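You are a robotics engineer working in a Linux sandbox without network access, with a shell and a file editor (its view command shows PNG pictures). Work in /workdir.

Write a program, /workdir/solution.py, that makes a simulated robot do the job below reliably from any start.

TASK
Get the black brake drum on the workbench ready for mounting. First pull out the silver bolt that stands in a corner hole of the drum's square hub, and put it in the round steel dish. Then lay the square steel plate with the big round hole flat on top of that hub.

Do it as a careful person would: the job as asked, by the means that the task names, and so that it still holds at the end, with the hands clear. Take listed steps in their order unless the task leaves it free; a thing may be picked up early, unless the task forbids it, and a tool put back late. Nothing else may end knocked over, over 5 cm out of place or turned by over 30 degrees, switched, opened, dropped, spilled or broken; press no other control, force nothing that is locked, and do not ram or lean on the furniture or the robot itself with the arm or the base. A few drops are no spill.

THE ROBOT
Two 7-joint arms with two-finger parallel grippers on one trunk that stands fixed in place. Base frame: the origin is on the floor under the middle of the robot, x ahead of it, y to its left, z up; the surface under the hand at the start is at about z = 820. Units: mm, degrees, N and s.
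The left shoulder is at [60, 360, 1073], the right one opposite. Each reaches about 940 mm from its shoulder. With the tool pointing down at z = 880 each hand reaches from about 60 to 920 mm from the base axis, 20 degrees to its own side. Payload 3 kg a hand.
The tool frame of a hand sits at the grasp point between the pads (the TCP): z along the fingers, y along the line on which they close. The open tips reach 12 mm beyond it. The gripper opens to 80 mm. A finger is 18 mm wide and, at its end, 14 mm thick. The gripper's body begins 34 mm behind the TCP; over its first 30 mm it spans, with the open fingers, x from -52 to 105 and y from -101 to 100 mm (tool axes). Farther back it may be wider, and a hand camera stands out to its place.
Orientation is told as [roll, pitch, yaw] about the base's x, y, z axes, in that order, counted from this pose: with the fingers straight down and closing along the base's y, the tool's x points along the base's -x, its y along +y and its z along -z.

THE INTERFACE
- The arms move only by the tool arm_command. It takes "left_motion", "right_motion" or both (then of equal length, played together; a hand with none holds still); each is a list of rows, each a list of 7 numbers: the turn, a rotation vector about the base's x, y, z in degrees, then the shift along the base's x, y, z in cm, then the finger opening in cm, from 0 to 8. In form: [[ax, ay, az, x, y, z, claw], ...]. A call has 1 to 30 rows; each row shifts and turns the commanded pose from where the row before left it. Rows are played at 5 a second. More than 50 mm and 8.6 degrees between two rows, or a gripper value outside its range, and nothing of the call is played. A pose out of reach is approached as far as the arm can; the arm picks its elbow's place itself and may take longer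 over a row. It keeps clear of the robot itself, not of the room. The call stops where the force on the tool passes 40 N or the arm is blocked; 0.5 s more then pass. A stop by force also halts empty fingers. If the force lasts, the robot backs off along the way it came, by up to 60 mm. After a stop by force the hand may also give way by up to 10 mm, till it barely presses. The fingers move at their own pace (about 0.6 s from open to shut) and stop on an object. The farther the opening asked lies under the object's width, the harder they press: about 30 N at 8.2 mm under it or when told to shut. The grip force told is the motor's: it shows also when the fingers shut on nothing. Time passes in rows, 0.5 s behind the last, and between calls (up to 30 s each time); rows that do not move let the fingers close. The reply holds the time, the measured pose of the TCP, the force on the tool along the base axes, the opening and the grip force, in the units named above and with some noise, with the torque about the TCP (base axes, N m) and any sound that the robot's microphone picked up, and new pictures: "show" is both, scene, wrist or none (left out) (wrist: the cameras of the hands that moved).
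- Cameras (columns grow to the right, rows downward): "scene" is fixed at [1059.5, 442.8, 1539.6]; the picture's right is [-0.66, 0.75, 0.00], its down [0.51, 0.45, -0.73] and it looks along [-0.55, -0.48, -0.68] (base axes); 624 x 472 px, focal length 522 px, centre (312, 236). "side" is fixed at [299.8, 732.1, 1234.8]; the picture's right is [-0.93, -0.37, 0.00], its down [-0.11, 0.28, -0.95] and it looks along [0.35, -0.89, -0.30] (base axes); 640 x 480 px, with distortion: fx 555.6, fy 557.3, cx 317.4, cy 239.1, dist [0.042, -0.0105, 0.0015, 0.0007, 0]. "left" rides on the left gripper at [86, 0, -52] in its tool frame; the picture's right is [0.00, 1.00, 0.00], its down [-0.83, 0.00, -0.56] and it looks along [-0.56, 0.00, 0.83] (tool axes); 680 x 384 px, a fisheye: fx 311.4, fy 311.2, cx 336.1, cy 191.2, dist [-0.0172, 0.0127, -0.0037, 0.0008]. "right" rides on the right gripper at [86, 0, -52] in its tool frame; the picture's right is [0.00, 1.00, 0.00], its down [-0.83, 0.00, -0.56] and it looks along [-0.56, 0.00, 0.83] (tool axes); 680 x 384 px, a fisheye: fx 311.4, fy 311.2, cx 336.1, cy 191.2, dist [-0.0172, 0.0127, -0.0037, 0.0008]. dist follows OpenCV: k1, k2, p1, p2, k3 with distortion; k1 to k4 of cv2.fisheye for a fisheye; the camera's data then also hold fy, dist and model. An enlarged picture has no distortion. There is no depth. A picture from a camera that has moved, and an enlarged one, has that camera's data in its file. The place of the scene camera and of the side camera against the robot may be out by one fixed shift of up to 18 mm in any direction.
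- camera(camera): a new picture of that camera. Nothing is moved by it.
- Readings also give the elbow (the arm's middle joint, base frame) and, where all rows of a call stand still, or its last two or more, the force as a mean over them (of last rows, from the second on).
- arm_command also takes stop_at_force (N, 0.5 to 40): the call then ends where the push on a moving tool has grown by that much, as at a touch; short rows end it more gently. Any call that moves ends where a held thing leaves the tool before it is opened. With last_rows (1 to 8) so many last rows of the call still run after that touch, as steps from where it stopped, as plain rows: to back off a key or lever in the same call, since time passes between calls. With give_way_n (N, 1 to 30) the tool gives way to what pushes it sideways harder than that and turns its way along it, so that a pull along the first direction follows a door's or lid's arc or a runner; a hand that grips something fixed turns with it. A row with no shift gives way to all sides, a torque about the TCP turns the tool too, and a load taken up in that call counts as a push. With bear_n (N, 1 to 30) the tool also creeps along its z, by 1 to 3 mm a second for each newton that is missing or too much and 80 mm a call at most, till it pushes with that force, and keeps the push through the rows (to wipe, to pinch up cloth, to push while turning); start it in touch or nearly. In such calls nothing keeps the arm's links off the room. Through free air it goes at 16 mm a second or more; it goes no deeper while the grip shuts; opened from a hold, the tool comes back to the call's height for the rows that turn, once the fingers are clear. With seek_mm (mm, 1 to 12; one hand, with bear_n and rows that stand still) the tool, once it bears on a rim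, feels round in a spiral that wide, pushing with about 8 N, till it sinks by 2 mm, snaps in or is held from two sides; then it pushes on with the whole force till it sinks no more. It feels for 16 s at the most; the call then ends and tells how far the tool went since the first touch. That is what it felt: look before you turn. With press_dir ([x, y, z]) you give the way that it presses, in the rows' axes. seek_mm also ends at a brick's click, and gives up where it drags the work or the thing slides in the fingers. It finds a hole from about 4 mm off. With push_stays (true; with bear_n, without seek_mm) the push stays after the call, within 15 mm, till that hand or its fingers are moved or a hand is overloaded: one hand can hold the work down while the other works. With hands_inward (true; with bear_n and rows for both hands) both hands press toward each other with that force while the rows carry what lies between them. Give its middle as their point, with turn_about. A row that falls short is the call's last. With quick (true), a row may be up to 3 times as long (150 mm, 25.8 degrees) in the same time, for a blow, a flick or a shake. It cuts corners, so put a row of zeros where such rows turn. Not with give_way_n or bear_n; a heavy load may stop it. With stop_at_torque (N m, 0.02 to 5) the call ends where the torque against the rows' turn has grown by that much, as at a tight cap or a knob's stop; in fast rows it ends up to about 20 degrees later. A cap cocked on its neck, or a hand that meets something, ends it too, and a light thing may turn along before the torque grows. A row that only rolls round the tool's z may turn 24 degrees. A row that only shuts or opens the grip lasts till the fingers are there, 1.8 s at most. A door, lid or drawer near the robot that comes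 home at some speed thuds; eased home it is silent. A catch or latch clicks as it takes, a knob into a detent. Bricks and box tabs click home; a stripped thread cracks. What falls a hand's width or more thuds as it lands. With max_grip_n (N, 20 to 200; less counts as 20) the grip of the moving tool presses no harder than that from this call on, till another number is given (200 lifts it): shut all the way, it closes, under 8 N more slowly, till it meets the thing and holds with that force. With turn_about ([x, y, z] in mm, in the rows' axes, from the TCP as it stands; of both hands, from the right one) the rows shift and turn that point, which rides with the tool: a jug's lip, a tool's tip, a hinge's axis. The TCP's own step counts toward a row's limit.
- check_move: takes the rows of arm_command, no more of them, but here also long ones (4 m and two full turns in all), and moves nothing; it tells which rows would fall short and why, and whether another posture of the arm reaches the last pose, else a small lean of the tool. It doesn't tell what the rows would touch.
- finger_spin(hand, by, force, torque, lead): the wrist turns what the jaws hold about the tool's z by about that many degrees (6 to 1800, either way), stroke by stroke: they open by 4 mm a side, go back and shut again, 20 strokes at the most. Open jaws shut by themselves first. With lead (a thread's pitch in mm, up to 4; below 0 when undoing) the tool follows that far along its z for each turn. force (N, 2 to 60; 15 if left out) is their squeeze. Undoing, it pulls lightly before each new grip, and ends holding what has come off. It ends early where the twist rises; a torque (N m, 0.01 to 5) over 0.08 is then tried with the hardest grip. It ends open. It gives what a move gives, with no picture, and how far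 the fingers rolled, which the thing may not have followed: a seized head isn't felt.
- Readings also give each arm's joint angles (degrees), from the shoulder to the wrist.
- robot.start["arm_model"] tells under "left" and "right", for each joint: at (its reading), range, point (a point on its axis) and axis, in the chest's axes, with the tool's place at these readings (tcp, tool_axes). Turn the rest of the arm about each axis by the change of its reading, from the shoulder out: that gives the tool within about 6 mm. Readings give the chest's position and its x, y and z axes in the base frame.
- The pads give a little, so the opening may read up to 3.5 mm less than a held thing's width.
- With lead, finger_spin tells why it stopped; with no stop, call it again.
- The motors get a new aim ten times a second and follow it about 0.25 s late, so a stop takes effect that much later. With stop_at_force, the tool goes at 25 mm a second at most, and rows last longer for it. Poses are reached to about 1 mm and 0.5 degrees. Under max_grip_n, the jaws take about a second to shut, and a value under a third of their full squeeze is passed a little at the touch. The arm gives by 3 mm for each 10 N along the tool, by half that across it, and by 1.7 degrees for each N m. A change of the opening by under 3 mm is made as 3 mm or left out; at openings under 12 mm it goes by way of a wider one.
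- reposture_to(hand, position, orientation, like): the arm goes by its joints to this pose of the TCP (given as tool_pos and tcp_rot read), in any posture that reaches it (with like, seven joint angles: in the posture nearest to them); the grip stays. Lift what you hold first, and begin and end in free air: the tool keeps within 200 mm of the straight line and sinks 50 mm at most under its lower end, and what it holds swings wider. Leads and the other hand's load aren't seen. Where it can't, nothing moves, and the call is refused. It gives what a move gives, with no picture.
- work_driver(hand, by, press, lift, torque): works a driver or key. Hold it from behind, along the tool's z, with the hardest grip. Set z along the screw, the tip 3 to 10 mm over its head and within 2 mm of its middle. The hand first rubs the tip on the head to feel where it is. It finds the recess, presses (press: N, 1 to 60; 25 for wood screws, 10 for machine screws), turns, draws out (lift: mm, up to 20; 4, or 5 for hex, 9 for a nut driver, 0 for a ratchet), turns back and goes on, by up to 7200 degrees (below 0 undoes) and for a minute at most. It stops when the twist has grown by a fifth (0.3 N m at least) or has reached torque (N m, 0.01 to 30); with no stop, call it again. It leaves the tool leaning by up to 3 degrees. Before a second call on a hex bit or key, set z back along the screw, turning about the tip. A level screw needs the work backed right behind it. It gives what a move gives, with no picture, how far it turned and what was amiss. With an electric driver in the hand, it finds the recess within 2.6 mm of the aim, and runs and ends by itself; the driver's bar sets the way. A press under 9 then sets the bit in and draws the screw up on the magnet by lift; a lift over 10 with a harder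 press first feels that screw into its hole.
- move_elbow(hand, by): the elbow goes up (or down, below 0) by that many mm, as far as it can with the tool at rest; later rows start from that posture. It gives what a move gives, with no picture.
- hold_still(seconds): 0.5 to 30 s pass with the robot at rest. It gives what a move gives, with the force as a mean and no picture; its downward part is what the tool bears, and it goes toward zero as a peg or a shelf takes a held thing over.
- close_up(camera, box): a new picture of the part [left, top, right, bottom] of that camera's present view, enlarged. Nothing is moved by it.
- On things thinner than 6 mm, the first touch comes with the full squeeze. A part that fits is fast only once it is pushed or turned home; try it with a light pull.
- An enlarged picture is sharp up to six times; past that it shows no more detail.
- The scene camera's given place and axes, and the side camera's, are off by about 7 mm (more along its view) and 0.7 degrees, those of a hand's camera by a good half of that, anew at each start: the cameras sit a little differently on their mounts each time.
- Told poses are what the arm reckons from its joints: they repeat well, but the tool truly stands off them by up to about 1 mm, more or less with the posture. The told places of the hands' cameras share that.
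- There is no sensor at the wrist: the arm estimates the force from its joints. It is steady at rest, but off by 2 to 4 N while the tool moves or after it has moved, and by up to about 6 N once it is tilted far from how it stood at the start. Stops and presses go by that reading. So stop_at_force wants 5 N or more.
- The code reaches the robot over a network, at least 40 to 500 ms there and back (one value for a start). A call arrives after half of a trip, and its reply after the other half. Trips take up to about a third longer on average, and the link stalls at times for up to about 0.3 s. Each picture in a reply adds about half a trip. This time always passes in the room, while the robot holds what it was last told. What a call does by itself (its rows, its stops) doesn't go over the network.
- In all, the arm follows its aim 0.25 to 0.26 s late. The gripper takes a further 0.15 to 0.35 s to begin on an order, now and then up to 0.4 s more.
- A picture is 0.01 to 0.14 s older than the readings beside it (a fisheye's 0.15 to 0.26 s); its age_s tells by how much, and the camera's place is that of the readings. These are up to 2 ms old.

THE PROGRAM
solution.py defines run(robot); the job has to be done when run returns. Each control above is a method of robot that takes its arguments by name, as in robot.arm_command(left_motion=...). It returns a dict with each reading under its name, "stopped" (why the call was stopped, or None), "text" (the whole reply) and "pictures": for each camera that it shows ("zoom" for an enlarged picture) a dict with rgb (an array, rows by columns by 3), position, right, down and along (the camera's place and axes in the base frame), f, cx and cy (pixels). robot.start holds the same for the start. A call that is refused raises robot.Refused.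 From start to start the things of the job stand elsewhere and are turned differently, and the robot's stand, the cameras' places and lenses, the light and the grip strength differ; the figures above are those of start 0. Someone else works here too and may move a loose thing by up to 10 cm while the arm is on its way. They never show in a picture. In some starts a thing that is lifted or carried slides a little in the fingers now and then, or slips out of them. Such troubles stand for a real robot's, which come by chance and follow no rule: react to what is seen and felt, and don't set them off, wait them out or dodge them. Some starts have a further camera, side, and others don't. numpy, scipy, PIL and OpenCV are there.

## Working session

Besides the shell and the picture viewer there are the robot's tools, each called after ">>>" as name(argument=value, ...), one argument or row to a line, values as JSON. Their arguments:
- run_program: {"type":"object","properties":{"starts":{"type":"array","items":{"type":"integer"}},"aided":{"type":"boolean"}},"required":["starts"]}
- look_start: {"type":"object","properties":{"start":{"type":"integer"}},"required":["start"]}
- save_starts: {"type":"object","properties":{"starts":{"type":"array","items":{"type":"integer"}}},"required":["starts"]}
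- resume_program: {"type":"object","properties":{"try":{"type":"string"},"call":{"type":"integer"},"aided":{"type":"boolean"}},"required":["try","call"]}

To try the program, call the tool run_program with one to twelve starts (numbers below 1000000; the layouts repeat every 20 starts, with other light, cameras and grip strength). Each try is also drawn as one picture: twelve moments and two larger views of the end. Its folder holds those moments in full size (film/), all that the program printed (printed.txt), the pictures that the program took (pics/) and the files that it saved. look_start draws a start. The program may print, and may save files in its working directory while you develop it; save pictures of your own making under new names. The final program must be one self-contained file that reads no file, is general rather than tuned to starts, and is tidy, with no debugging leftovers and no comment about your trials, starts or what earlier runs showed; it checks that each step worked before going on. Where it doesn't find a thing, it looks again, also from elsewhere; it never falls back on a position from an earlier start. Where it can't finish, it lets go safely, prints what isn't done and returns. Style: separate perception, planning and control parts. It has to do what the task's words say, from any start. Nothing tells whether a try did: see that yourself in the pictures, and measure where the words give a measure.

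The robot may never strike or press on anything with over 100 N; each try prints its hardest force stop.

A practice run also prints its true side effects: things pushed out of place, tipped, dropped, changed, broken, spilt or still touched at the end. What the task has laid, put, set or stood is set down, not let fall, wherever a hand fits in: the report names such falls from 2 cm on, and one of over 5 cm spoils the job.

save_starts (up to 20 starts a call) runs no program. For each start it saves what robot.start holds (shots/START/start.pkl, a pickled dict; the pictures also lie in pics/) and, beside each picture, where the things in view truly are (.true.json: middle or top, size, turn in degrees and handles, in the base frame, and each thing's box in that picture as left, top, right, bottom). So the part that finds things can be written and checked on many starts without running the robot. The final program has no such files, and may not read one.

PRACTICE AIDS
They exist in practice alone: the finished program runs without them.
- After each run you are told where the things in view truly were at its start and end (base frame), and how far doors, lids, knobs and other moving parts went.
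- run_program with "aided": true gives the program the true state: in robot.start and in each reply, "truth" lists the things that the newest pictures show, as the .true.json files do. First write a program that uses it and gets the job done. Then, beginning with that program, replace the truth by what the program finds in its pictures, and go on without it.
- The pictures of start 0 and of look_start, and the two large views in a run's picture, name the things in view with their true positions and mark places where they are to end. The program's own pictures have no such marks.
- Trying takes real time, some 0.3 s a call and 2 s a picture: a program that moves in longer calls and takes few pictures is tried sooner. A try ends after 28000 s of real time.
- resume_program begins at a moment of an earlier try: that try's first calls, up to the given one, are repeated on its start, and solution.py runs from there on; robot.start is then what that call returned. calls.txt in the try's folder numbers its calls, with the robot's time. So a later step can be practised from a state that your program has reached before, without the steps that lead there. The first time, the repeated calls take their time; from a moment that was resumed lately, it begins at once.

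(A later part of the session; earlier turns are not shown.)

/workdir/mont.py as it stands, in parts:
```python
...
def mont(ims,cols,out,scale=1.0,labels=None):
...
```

View /workdir/v/a.png

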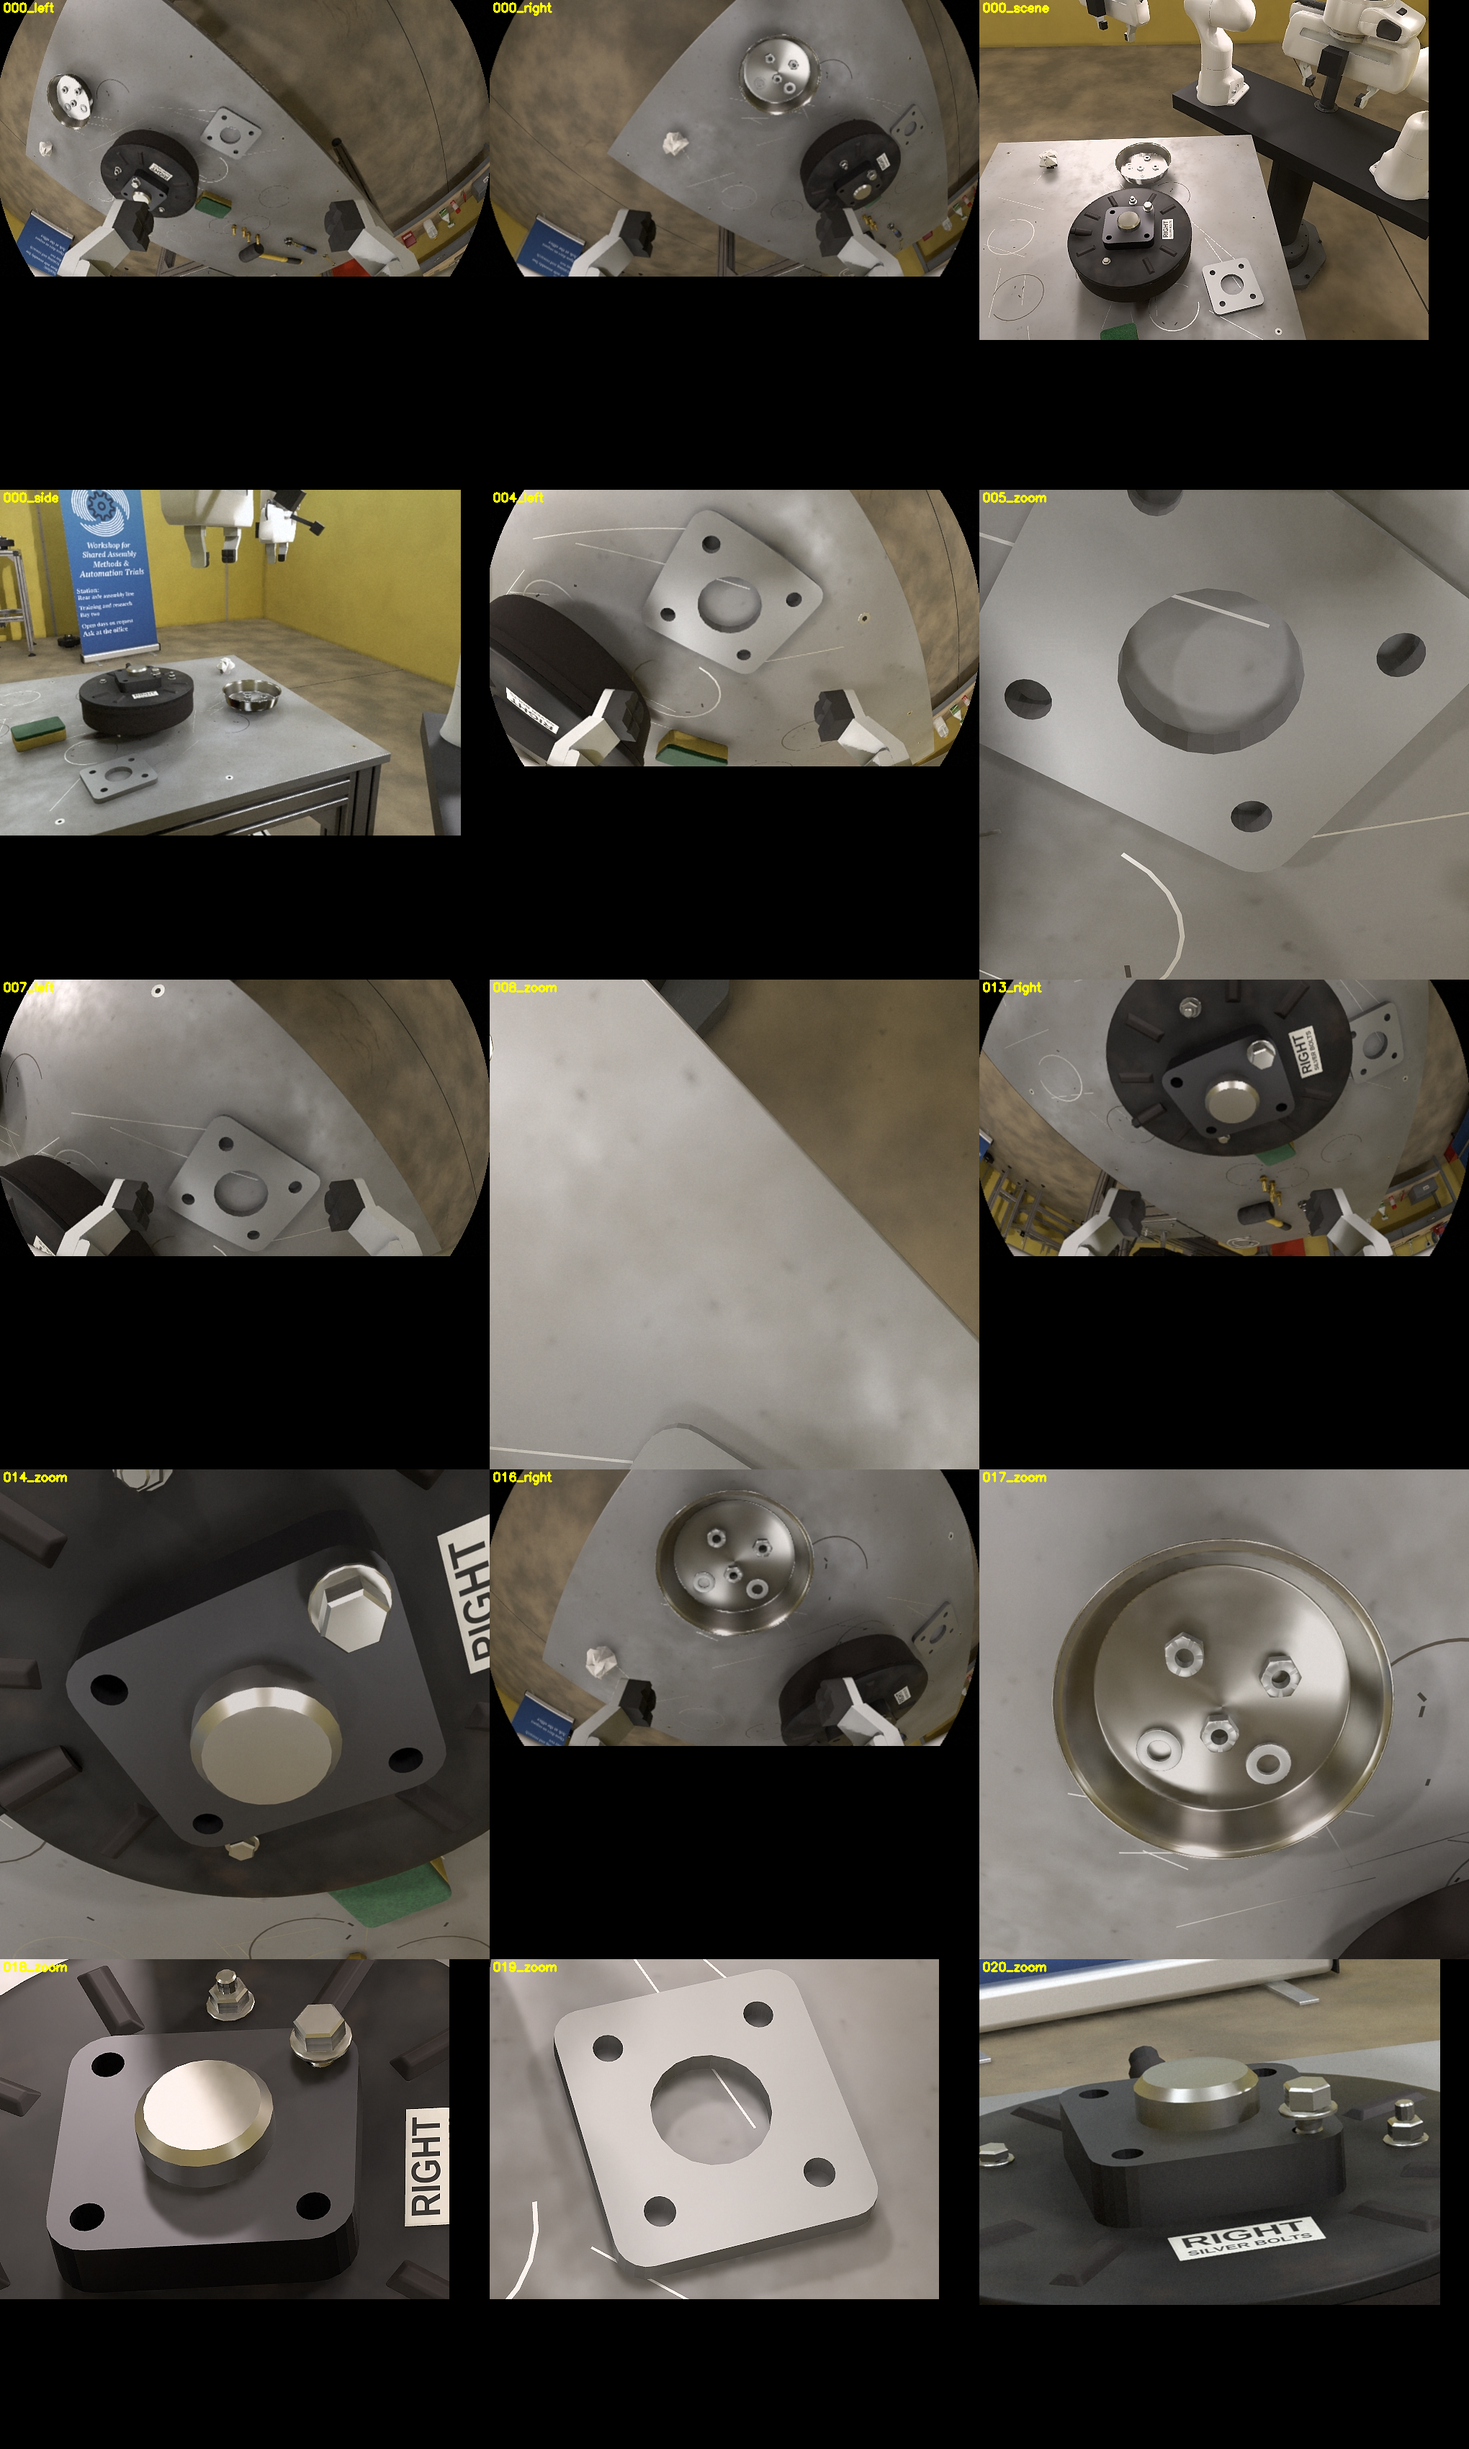

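```bash
cd /workdir; cat > geo.py <<'E'
import numpy as np, cv2, pickle
def project(p,X):
    X=np.asarray(X,float); d=X-np.asarray(p['position'])
    x=d@np.asarray(p['right']);y=d@np.asarray(p['down']);z=d@np.asarray(p['along'])
    fy=p.get('fy',p['f']); m=p.get('model')
    if m=='fisheye':
        r=np.hypot(x,y)+1e-9; t=np.arctan2(r,z); k=p['dist']
        td=t*(1+k[0]*t**2+k[1]*t**4+k[2]*t**6+k[3]*t**8)
        u,v=td*x/r,td*y/r
    else:
        u,v=x/z,y/z
        if m=='radial':
            k1,k2,p1,p2,k3=p['dist']; r2=u*u+v*v; g=1+k1*r2+k2*r2*r2+k3*r2**3
            u,v=u*g+2*p1*u*v+p2*(r2+2*u*u),v*g+p1*(r2+2*v*v)+2*p2*u*v
    return np.stack([p['cx']+p['f']*u,p['cy']+fy*v],-1)
def rect(p,c,z,half,res,yaw=0):
    g=np.arange(-half,half+1e-6,res); a,b=np.meshgrid(g,g)
    cs,sn=np.cos(np.radians(yaw)),np.sin(np.radians(yaw))
    X=np.stack([c[0]+cs*a-sn*b,c[1]+sn*a+cs*b,np.full_like(a,z)],-1)
    uv=project(p,X).astype(np.float32)
    return cv2.remap(p['rgb'],uv[...,0],uv[...,1],cv2.INTER_LINEAR)[...,::-1].copy()
E
python3 -c "
from geo import *; from mont import mont
L=pickle.load(open('runs/002_start0/log.pkl','rb'))
P=[list(r['pictures'].values())[0] for r in L]
ims=[rect(P[9],(706,215),830,75,0.25,-34),rect(P[8],(792,14),943,75,0.25,-135),rect(P[5],(792,14),943,75,0.25,-135),rect(P[1],(706,215),830,75,0.25,-34),rect(P[8],(792,14),957,75,0.25,-135),rect(P[5],(792,14),957,75,0.25,-135)]
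for im in ims:
  for k in range(0,601,40): im[k,::4]=(0,255,0); im[::4,k]=(0,255,0)
mont(ims,3,'v/a.png')
"
```

```text
(no output)
```

View /workdir/v/a.png

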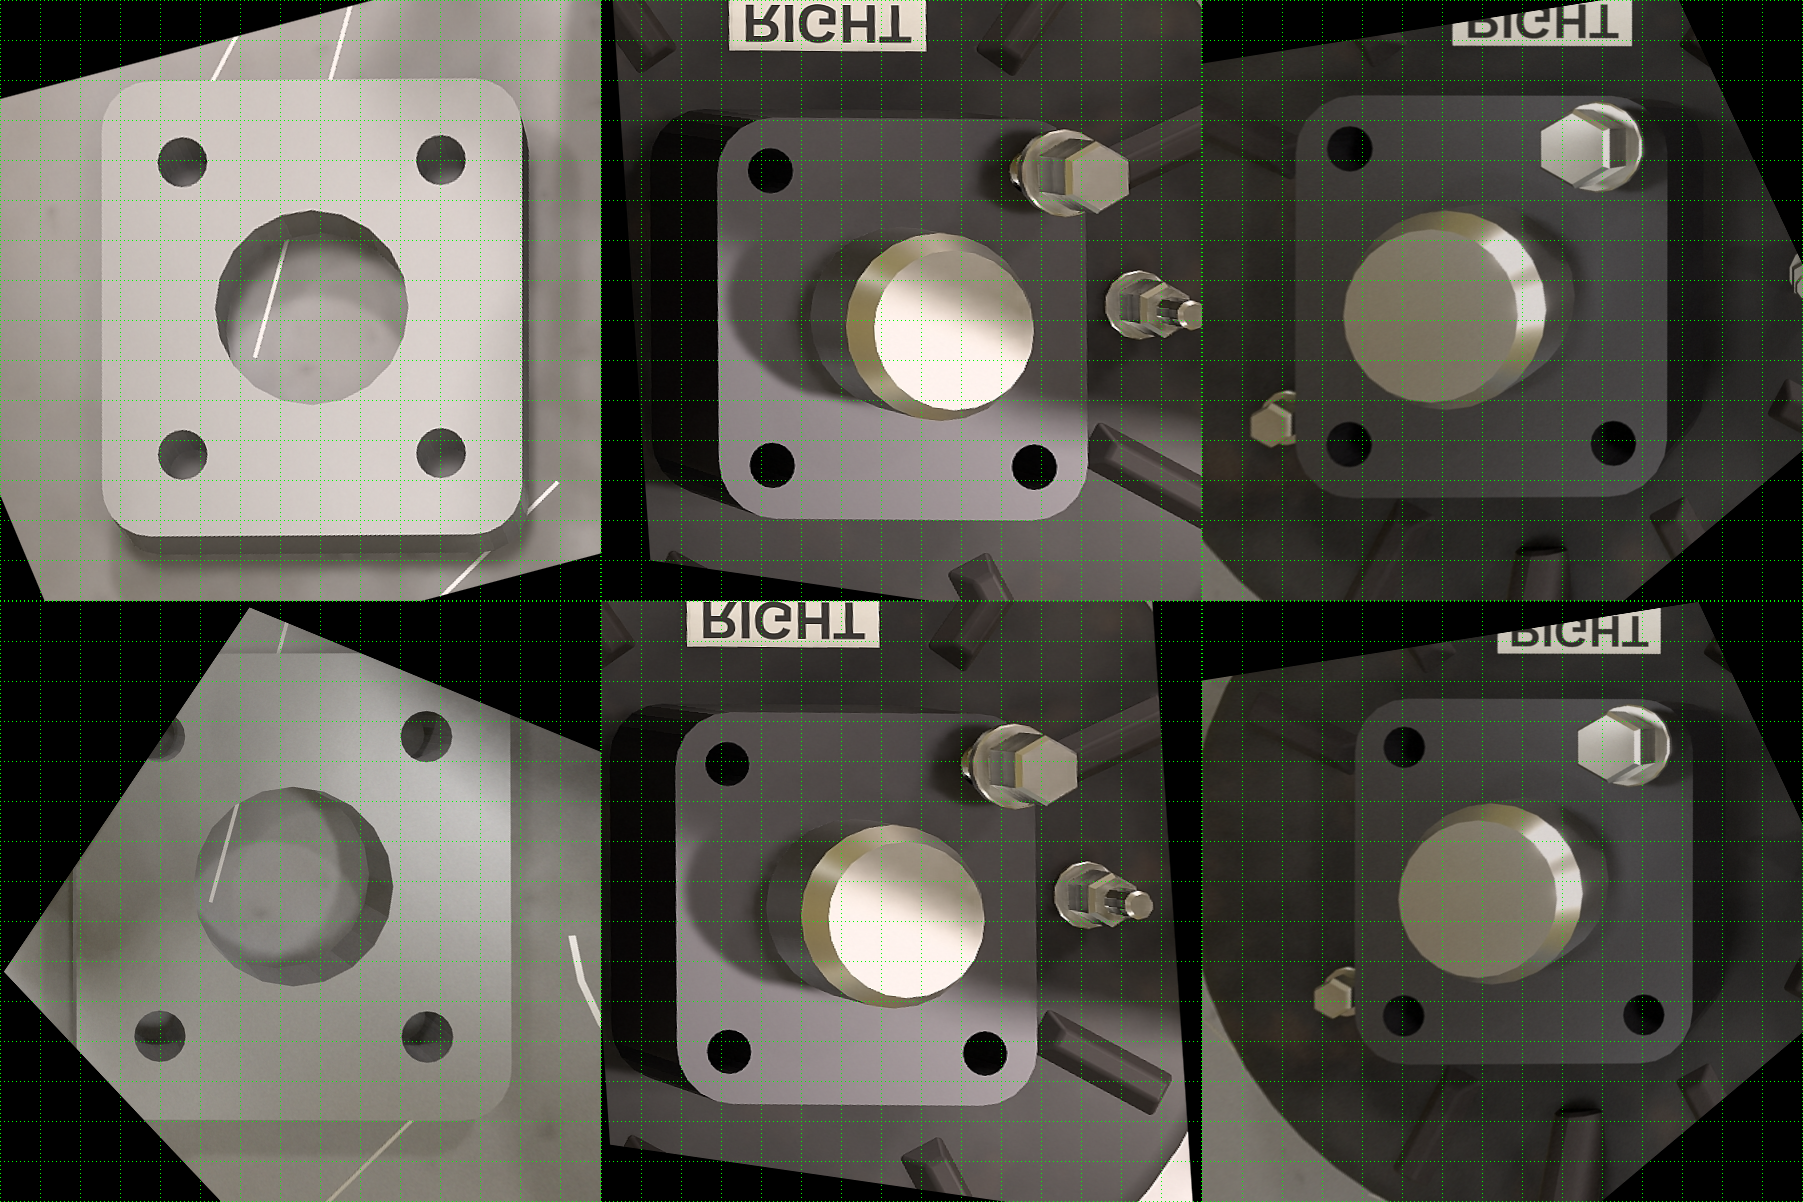

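```bash
cd /workdir; cat > xlib.py <<'E'
import numpy as np, pickle
from scipy.spatial.transform import Rotation as Rot
R0=np.diag([-1.,1,-1])
def pose(r,h):
    return np.array(r[h+'_tool_pos'],float), Rot.from_euler('xyz',r[h+'_tcp_rot'],degrees=True).as_matrix()@R0
class B:
    def __init__(s,robot): s.r=robot; s.last=robot.start; s.log=[]; s.w={'left':80,'right':80}
    def say(s,h,tag=''):
        r=s.last
        print(tag,r['time'],h,r[h+'_tool_pos'],r[h+'_tcp_rot'],'F',r[h+'_wrist_force'],r[h+'_ft_torque'],'w',r[h+'_width'],r[h+'_grip_force'],r['stopped'],[k for k in r if not k.startswith(('left','right','chest','time','stopped','text','truth','pictures'))])
    def move(s,h,p,R=None,w=None,step=40,tail=0,**k):
        p0,Ra=pose(s.last,h)
        if R is None: R=Ra
        if w is not None: s.w[h]=w
        rv=Rot.from_matrix(R@Ra.T).as_rotvec(degrees=True); d=np.array(p)-p0
        n=int(max(1,np.ceil(np.linalg.norm(d)/step),np.ceil(np.linalg.norm(rv)/8)))
        rows=[[*(rv/n),*(d/n/10),s.w[h]/10]]*n+[[0]*6+[s.w[h]/10]]*tail
        rows=[[float(x) for x in r] for r in rows]
        for i in range(0,len(rows),30):
            s.last=s.r.arm_command(**{h+'_motion':rows[i:i+30]},**k)
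            if s.last['stopped']: break
        s.say(h,'move%s'%np.round(p,1)); return s.last
    def rel(s,h,d,**k): return s.move(h,pose(s.last,h)[0]+d,**k)
    def grip(s,h,w,n=1,**k):
        s.w[h]=w; s.last=s.r.arm_command(**{h+'_motion':[[0]*6+[w/10]]*n},**k); s.say(h,'grip')
    def hold(s,h,t):
        s.last=s.r.hold_still(seconds=t); s.say(h,'hold')
    def shot(s,c,box=None):
        r=s.r.camera(camera=c) if box is None else s.r.close_up(camera=c,box=[int(b) for b in box])
        s.log.append(r); return r
    def truth(s,name,c='scene'):
        T=s.shot(c)['truth']
        if isinstance(T,dict): T=T['things']
        for t in T:
            if name in t['name']: print('   TRUTH',{k:v for k,v in t.items() if k!='box'}); return t
def RR(yaw,pitch=0): return Rot.from_euler('xyz',[0,pitch,yaw],degrees=True).as_matrix()@R0
def U(a): return np.array([np.cos(np.radians(a)),np.sin(np.radians(a)),0])
E
cat > x1.py <<'E'
def run(robot):
    b=B(robot); h='left'
    print(robot.start['truth'])
    for depth,pitch in ((8,0),(6,0),(4.5,0),(9,-18),(7,-10)):
        t=b.truth('plate'); c=np.array(t['centre']); yaw=t['yaw']
        g=c-37*U(yaw); R=RR(yaw+90,pitch)
        g[2]=880; b.move(h,g,R,50); b.move(h,g,R,50)
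        g[2]=845;b.move(h,g,R)
        g[2]=825;b.move(h,g,R,step=2,stop_at_force=6); print(b.last['text'])
        b.hold(h,0.5)
        z=pose(b.last,h)[0][2]
        g[2]=z+10-depth; b.move(h,g,R,tail=1); b.move(h,g,R,tail=1)
        b.grip(h,0); b.hold(h,0.5)
        b.rel(h,[0,0,25],step=5); b.hold(h,1); b.truth('plate'); b.shot(h)
        b.hold(h,10); t=b.truth('plate','side'); x=t['box']; b.shot('side',[x[0]-10,x[1]-40,x[2]+10,x[3]+10])
        b.rel(h,[0,0,-30],step=3,stop_at_force=10); b.grip(h,50); b.rel(h,[0,0,60])
    pickle.dump(b.log,open('log.pkl','wb'))
E
cat xlib.py x1.py > solution.py
```

```text
(no output)
```

>>> run_program(
  starts=[0],
  aided=true,
)

```text
start 0: the program crashed; ended at 28 s after 16 calls; force stops 0; side effects: setting plate is still touched; picture: runs/003_start0/film.png
truly, at the start (base frame, mm): silver flange bolt middle [743.0, 17.0, 939.0], turned -135.0 degrees; steel parts dish middle [587.0, -180.0, 841.0], turned -91.0 degrees; steel setting plate middle [706.0, 215.0, 825.0], turned -34.0 degrees; right brake drum middle [792.0, 14.0, 888.0], turned -135.0 degrees; nut middle [560.0, -197.0, 838.0], turned -56.0 degrees; washer middle [610.0, -212.0, 835.0], turned -96.0 degrees; nut middle [599.0, -181.0, 838.0], turned -26.0 degrees; nut middle [570.0, -153.0, 838.0], turned -86.0 degrees; washer middle [618.0, -155.0, 835.0], turned -96.0 degrees; crumpled paper ball middle [742.0, -391.0, 846.0], turned -135.0 degrees
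truly, at the end (base frame, mm): silver flange bolt middle [743.0, 17.0, 939.0], turned -135.0 degrees; steel parts dish middle [587.0, -180.0, 841.0], turned -91.0 degrees; steel setting plate middle [708.0, 214.0, 850.0], turned -34.0 degrees; right brake drum middle [792.0, 14.0, 888.0], turned -135.0 degrees; sponge middle [948.0, 156.0, 836.0]; nut middle [560.0, -197.0, 838.0], turned -56.0 degrees; washer middle [610.0, -212.0, 835.0], turned -96.0 degrees; nut middle [599.0, -181.0, 838.0], turned -26.0 degrees; nut middle [570.0, -153.0, 838.0], turned -86.0 degrees; washer middle [618.0, -155.0, 835.0], turned -96.0 degrees; yellow flange bolt middle [1080.0, 214.0, 840.0], turned -24.0 degrees; crumpled paper ball middle [742.0, -391.0, 846.0], turned -135.0 degrees; yellow flange bolt middle [1096.0, 247.0, 840.0], turned -61.0 degrees
8, 0.09]
left_width: 50.0
left_grip_force: 0.1
left_joint angles: [8.0, 32.9, 3.6, 109.5, -3.5, 37.9, 70.2]
left_elbow: [298.0, 320.9, 1293.9]
right_tool_pos: [554.3, -262.0, 1182.1]
right_tcp_rot: [0.0, 0.0, 0.0]
right_wrist_force: [0.2, -0.5, 1.2]
right_ft_torque: [0.0, -0.07, -0.01]
right_width: 80.0
right_grip_force: 0.0
right_joint angles: [5.7, -10.6, 5.1, 114.1, 1.0, 76.5, 10.4]
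right_elbow: [82.0, -351.1, 1398.9]
left joints allow a turn about the tool's z of: [310.0, -80.0]
chest position: [0.1, 0.1, 1073.0]
chest axes: [[1.0, 0.0, 0.0], [0.0, 1.0, 0.0], [0.0, 0.0, 1.0]]
stopped in row 9 (left hand): the force on the tool changed by as much as was asked; the commanded pose now lies on the row's line, as far along as the tool got
hold 8.2 left [675.4, 235.8, 832.8] [0.3, -0.2, 56.4] F [0.5, 1.1, 2.2] [-0.17, -0.1, 0.09] w 50.0 0.1 None []
move[675.3 235.7 834.8] 9.3 left [674.5, 236.2, 834.8] [-0.1, 0.5, 55.9] F [0.4, 0.9, 0.2] [-0.13, -0.14, -0.06] w 50.0 0.1 None []
move[675.3 235.7 834.8] 10.3 left [675.7, 234.9, 834.5] [-0.2, 0.0, 55.9] F [-1.0, 0.4, -0.2] [-0.09, -0.22, 0.02] w 50.0 0.1 None []
grip 12.1 left [675.2, 235.0, 834.3] [-0.2, 0.0, 55.8] F [-0.9, -0.5, 1.2] [0.21, 0.17, 0.08] w 27.8 30.1 None []
hold 13.2 left [675.2, 235.0, 834.3] [-0.1, 0.0, 55.8] F [-2.0, -0.2, 2.1] [-0.03, 0.24, -0.03] w 27.8 29.8 None []
move[675.2 235.  859.3] 14.9 left [675.2, 235.3, 859.0] [0.3, 0.0, 55.9] F [0.0, 0.7, -7.9] [0.05, 0.2, -0.17] w 27.8 29.4 None []
hold 16.6 left [676.3, 235.4, 859.3] [0.3, 0.0, 55.9] F [0.3, -0.2, -7.0] [0.21, 0.07, -0.09] w 27.8 30.0 None []
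   TRUTH {'name': 'steel setting plate', 'centre': [708.0, 214.0, 850.0], 'size': [104.0, 112.0, 10.0], 'yaw': -34.0, 'tilt': 0, 'foot_top_z': [844.0, 855.0]}
hold 27.9 left [676.3, 235.4, 859.2] [0.3, 0.0, 55.9] F [0.3, -0.3, -7.0] [0.22, 0.07, -0.09] w 27.8 29.9 None []
   TRUTH {'name': 'steel setting plate', 'centre': [708.0, 214.0, 850.0], 'size': [104.0, 112.0, 10.0], 'yaw': -34.0, 'tilt': 0, 'foot_top_z': [844.0, 855.0]}
Traceback (most recent call last):
  File "solution.py", line 52, in run
    b.hold(h,10); t=b.truth('plate','side'); x=t['box']; b.shot('side',[x[0]-10,x[1]-40,x[2]+10,x[3]+10])
                                               ~^^^^^^^
KeyError: 'box'
```

```bash
cd /workdir; python3 - <<'E'
s=open('x1.py').read()
s=s.replace("x=t['box']; b.shot('side',[x[0]-10,x[1]-40,x[2]+10,x[3]+10])","b.shot('side',[100,320,230,440])").replace("; print(b.last['text'])","").replace("    print(robot.start['truth'])\n","")
s=s.replace("b.hold(h,10);","b.rel(h,[-60,0,0],step=30);b.rel(h,[60,0,0],step=30);b.hold(h,10);")
open('x1.py','w').write(s)
E
cat xlib.py x1.py > solution.py
```

```text
(no output)
```

>>> run_program(
  starts=[0],
  aided=true,
)

```text
start 0: the program ran to its end; ended at 171 s after 110 calls; force stops 0; side effects: none; picture: runs/004_start0/film.png
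truly, at the start (base frame, mm): silver flange bolt middle [743.0, 17.0, 939.0], turned -135.0 degrees; steel parts dish middle [587.0, -180.0, 841.0], turned -91.0 degrees; steel setting plate middle [706.0, 215.0, 825.0], turned -34.0 degrees; right brake drum middle [792.0, 14.0, 888.0], turned -135.0 degrees; nut middle [560.0, -197.0, 838.0], turned -56.0 degrees; washer middle [610.0, -212.0, 835.0], turned -96.0 degrees; nut middle [599.0, -181.0, 838.0], turned -26.0 degrees; nut middle [570.0, -153.0, 838.0], turned -86.0 degrees; washer middle [618.0, -155.0, 835.0], turned -96.0 degrees; crumpled paper ball middle [742.0, -391.0, 846.0], turned -135.0 degrees
truly, at the end (base frame, mm): silver flange bolt middle [743.0, 17.0, 939.0], turned -135.0 degrees; steel parts dish middle [587.0, -180.0, 841.0], turned -91.0 degrees; steel setting plate middle [634.0, 208.0, 825.0], turned -35.0 degrees; right brake drum middle [792.0, 14.0, 888.0], turned -135.0 degrees; sponge middle [948.0, 156.0, 836.0]; nut middle [560.0, -197.0, 838.0], turned -56.0 degrees; washer middle [610.0, -212.0, 835.0], turned -96.0 degrees; nut middle [599.0, -181.0, 838.0], turned -26.0 degrees; nut middle [570.0, -153.0, 838.0], turned -86.0 degrees; washer middle [618.0, -155.0, 835.0], turned -96.0 degrees; crumpled paper ball middle [742.0, -391.0, 846.0], turned -135.0 degrees
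 825. ] 142.4 left [628.1, 227.8, 834.1] [0.1, -10.2, 57.1] F [-0.6, 1.6, 2.0] [-0.29, -0.16, 0.01] w 50.4 0.1 stopped in row 7 (left hand): the force on the tool changed by as much as was asked; the commanded pose now lies on the row's line, as far along as the tool got []
hold 143.6 left [628.1, 227.8, 834.1] [0.1, -10.2, 57.1] F [-0.6, 1.6, 1.9] [-0.29, -0.15, 0.01] w 50.4 0.0 None []
move[628.  227.2 837.1] 145.4 left [627.6, 225.5, 838.2] [-0.1, -9.6, 56.8] F [0.7, 0.8, -1.4] [-0.03, -0.17, -0.04] w 50.4 0.0 None []
move[628.  227.2 837.1] 146.4 left [628.3, 227.4, 837.1] [-0.2, -10.1, 56.8] F [-0.7, 0.3, 0.2] [-0.08, -0.36, -0.1] w 50.4 0.0 None []
grip 148.2 left [628.2, 227.5, 837.1] [-0.2, -10.1, 56.8] F [-0.7, -0.5, 0.2] [-0.13, -0.5, -0.1] w 27.8 29.8 None []
hold 149.3 left [628.2, 227.5, 837.1] [-0.2, -10.1, 56.8] F [0.2, -0.3, 0.3] [-0.27, -0.46, -0.14] w 27.8 29.9 None []
move[628.2 227.5 862.1] 150.9 left [627.8, 228.4, 861.8] [0.3, -10.1, 56.7] F [-0.3, 2.1, -7.8] [-0.1, -0.26, -0.07] w 27.8 30.0 None []
hold 152.6 left [627.7, 228.4, 861.6] [0.3, -10.1, 56.7] F [-0.6, 1.9, -7.9] [-0.09, -0.28, 0.0] w 27.8 29.9 None []
   TRUTH {'name': 'steel setting plate', 'centre': [659.0, 207.0, 849.0], 'size': [104.0, 112.0, 10.0], 'yaw': -33.0, 'tilt': 0, 'foot_top_z': [844.0, 855.0]}
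move[567.7 228.4 861.6] 154.2 left [568.1, 228.4, 862.1] [-0.2, -10.3, 56.9] F [0.0, -0.4, 1.4] [0.2, -0.2, -0.16] w 0.0 23.8 stopped in row 2 (left hand): the held thing left the tool; the commanded pose is now the measured one []
move[628.1 228.4 862.1] 155.2 left [628.2, 228.1, 861.8] [0.0, -10.2, 56.9] F [-1.2, -0.1, 0.6] [0.01, -0.35, 0.08] w 0.0 23.4 None []
hold 165.8 left [628.0, 228.2, 861.8] [-0.2, -10.3, 56.9] F [-0.6, -0.5, 0.3] [0.08, -0.31, 0.05] w 0.0 23.4 None []
   TRUTH {'name': 'steel setting plate', 'centre': [634.0, 208.0, 825.0], 'size': [104.0, 112.0, 10.0], 'yaw': -35.0, 'tilt': 0, 'foot_top_z': [820.0, 830.0]}
move[628.  228.2 831.8] 168.5 left [627.6, 228.1, 844.0] [-0.1, -10.3, 56.9] F [0.7, 1.5, 2.7] [-0.27, -0.01, 0.15] w 0.0 23.4 stopped in row 8 (left hand): the force on the tool changed by as much as was asked; the commanded pose now lies on the row's line, as far along as the tool got []
grip 170.0 left [628.5, 228.9, 844.1] [-0.1, -10.3, 56.9] F [-0.3, 1.4, 1.4] [-0.08, -0.16, -0.06] w 50.4 0.2 None []
move[628.5 228.9 904.1] 171.0 left [628.4, 228.5, 903.6] [-0.1, -10.3, 56.9] F [0.8, 1.0, -0.8] [-0.06, -0.06, 0.0] w 50.4 0.0 None []
```

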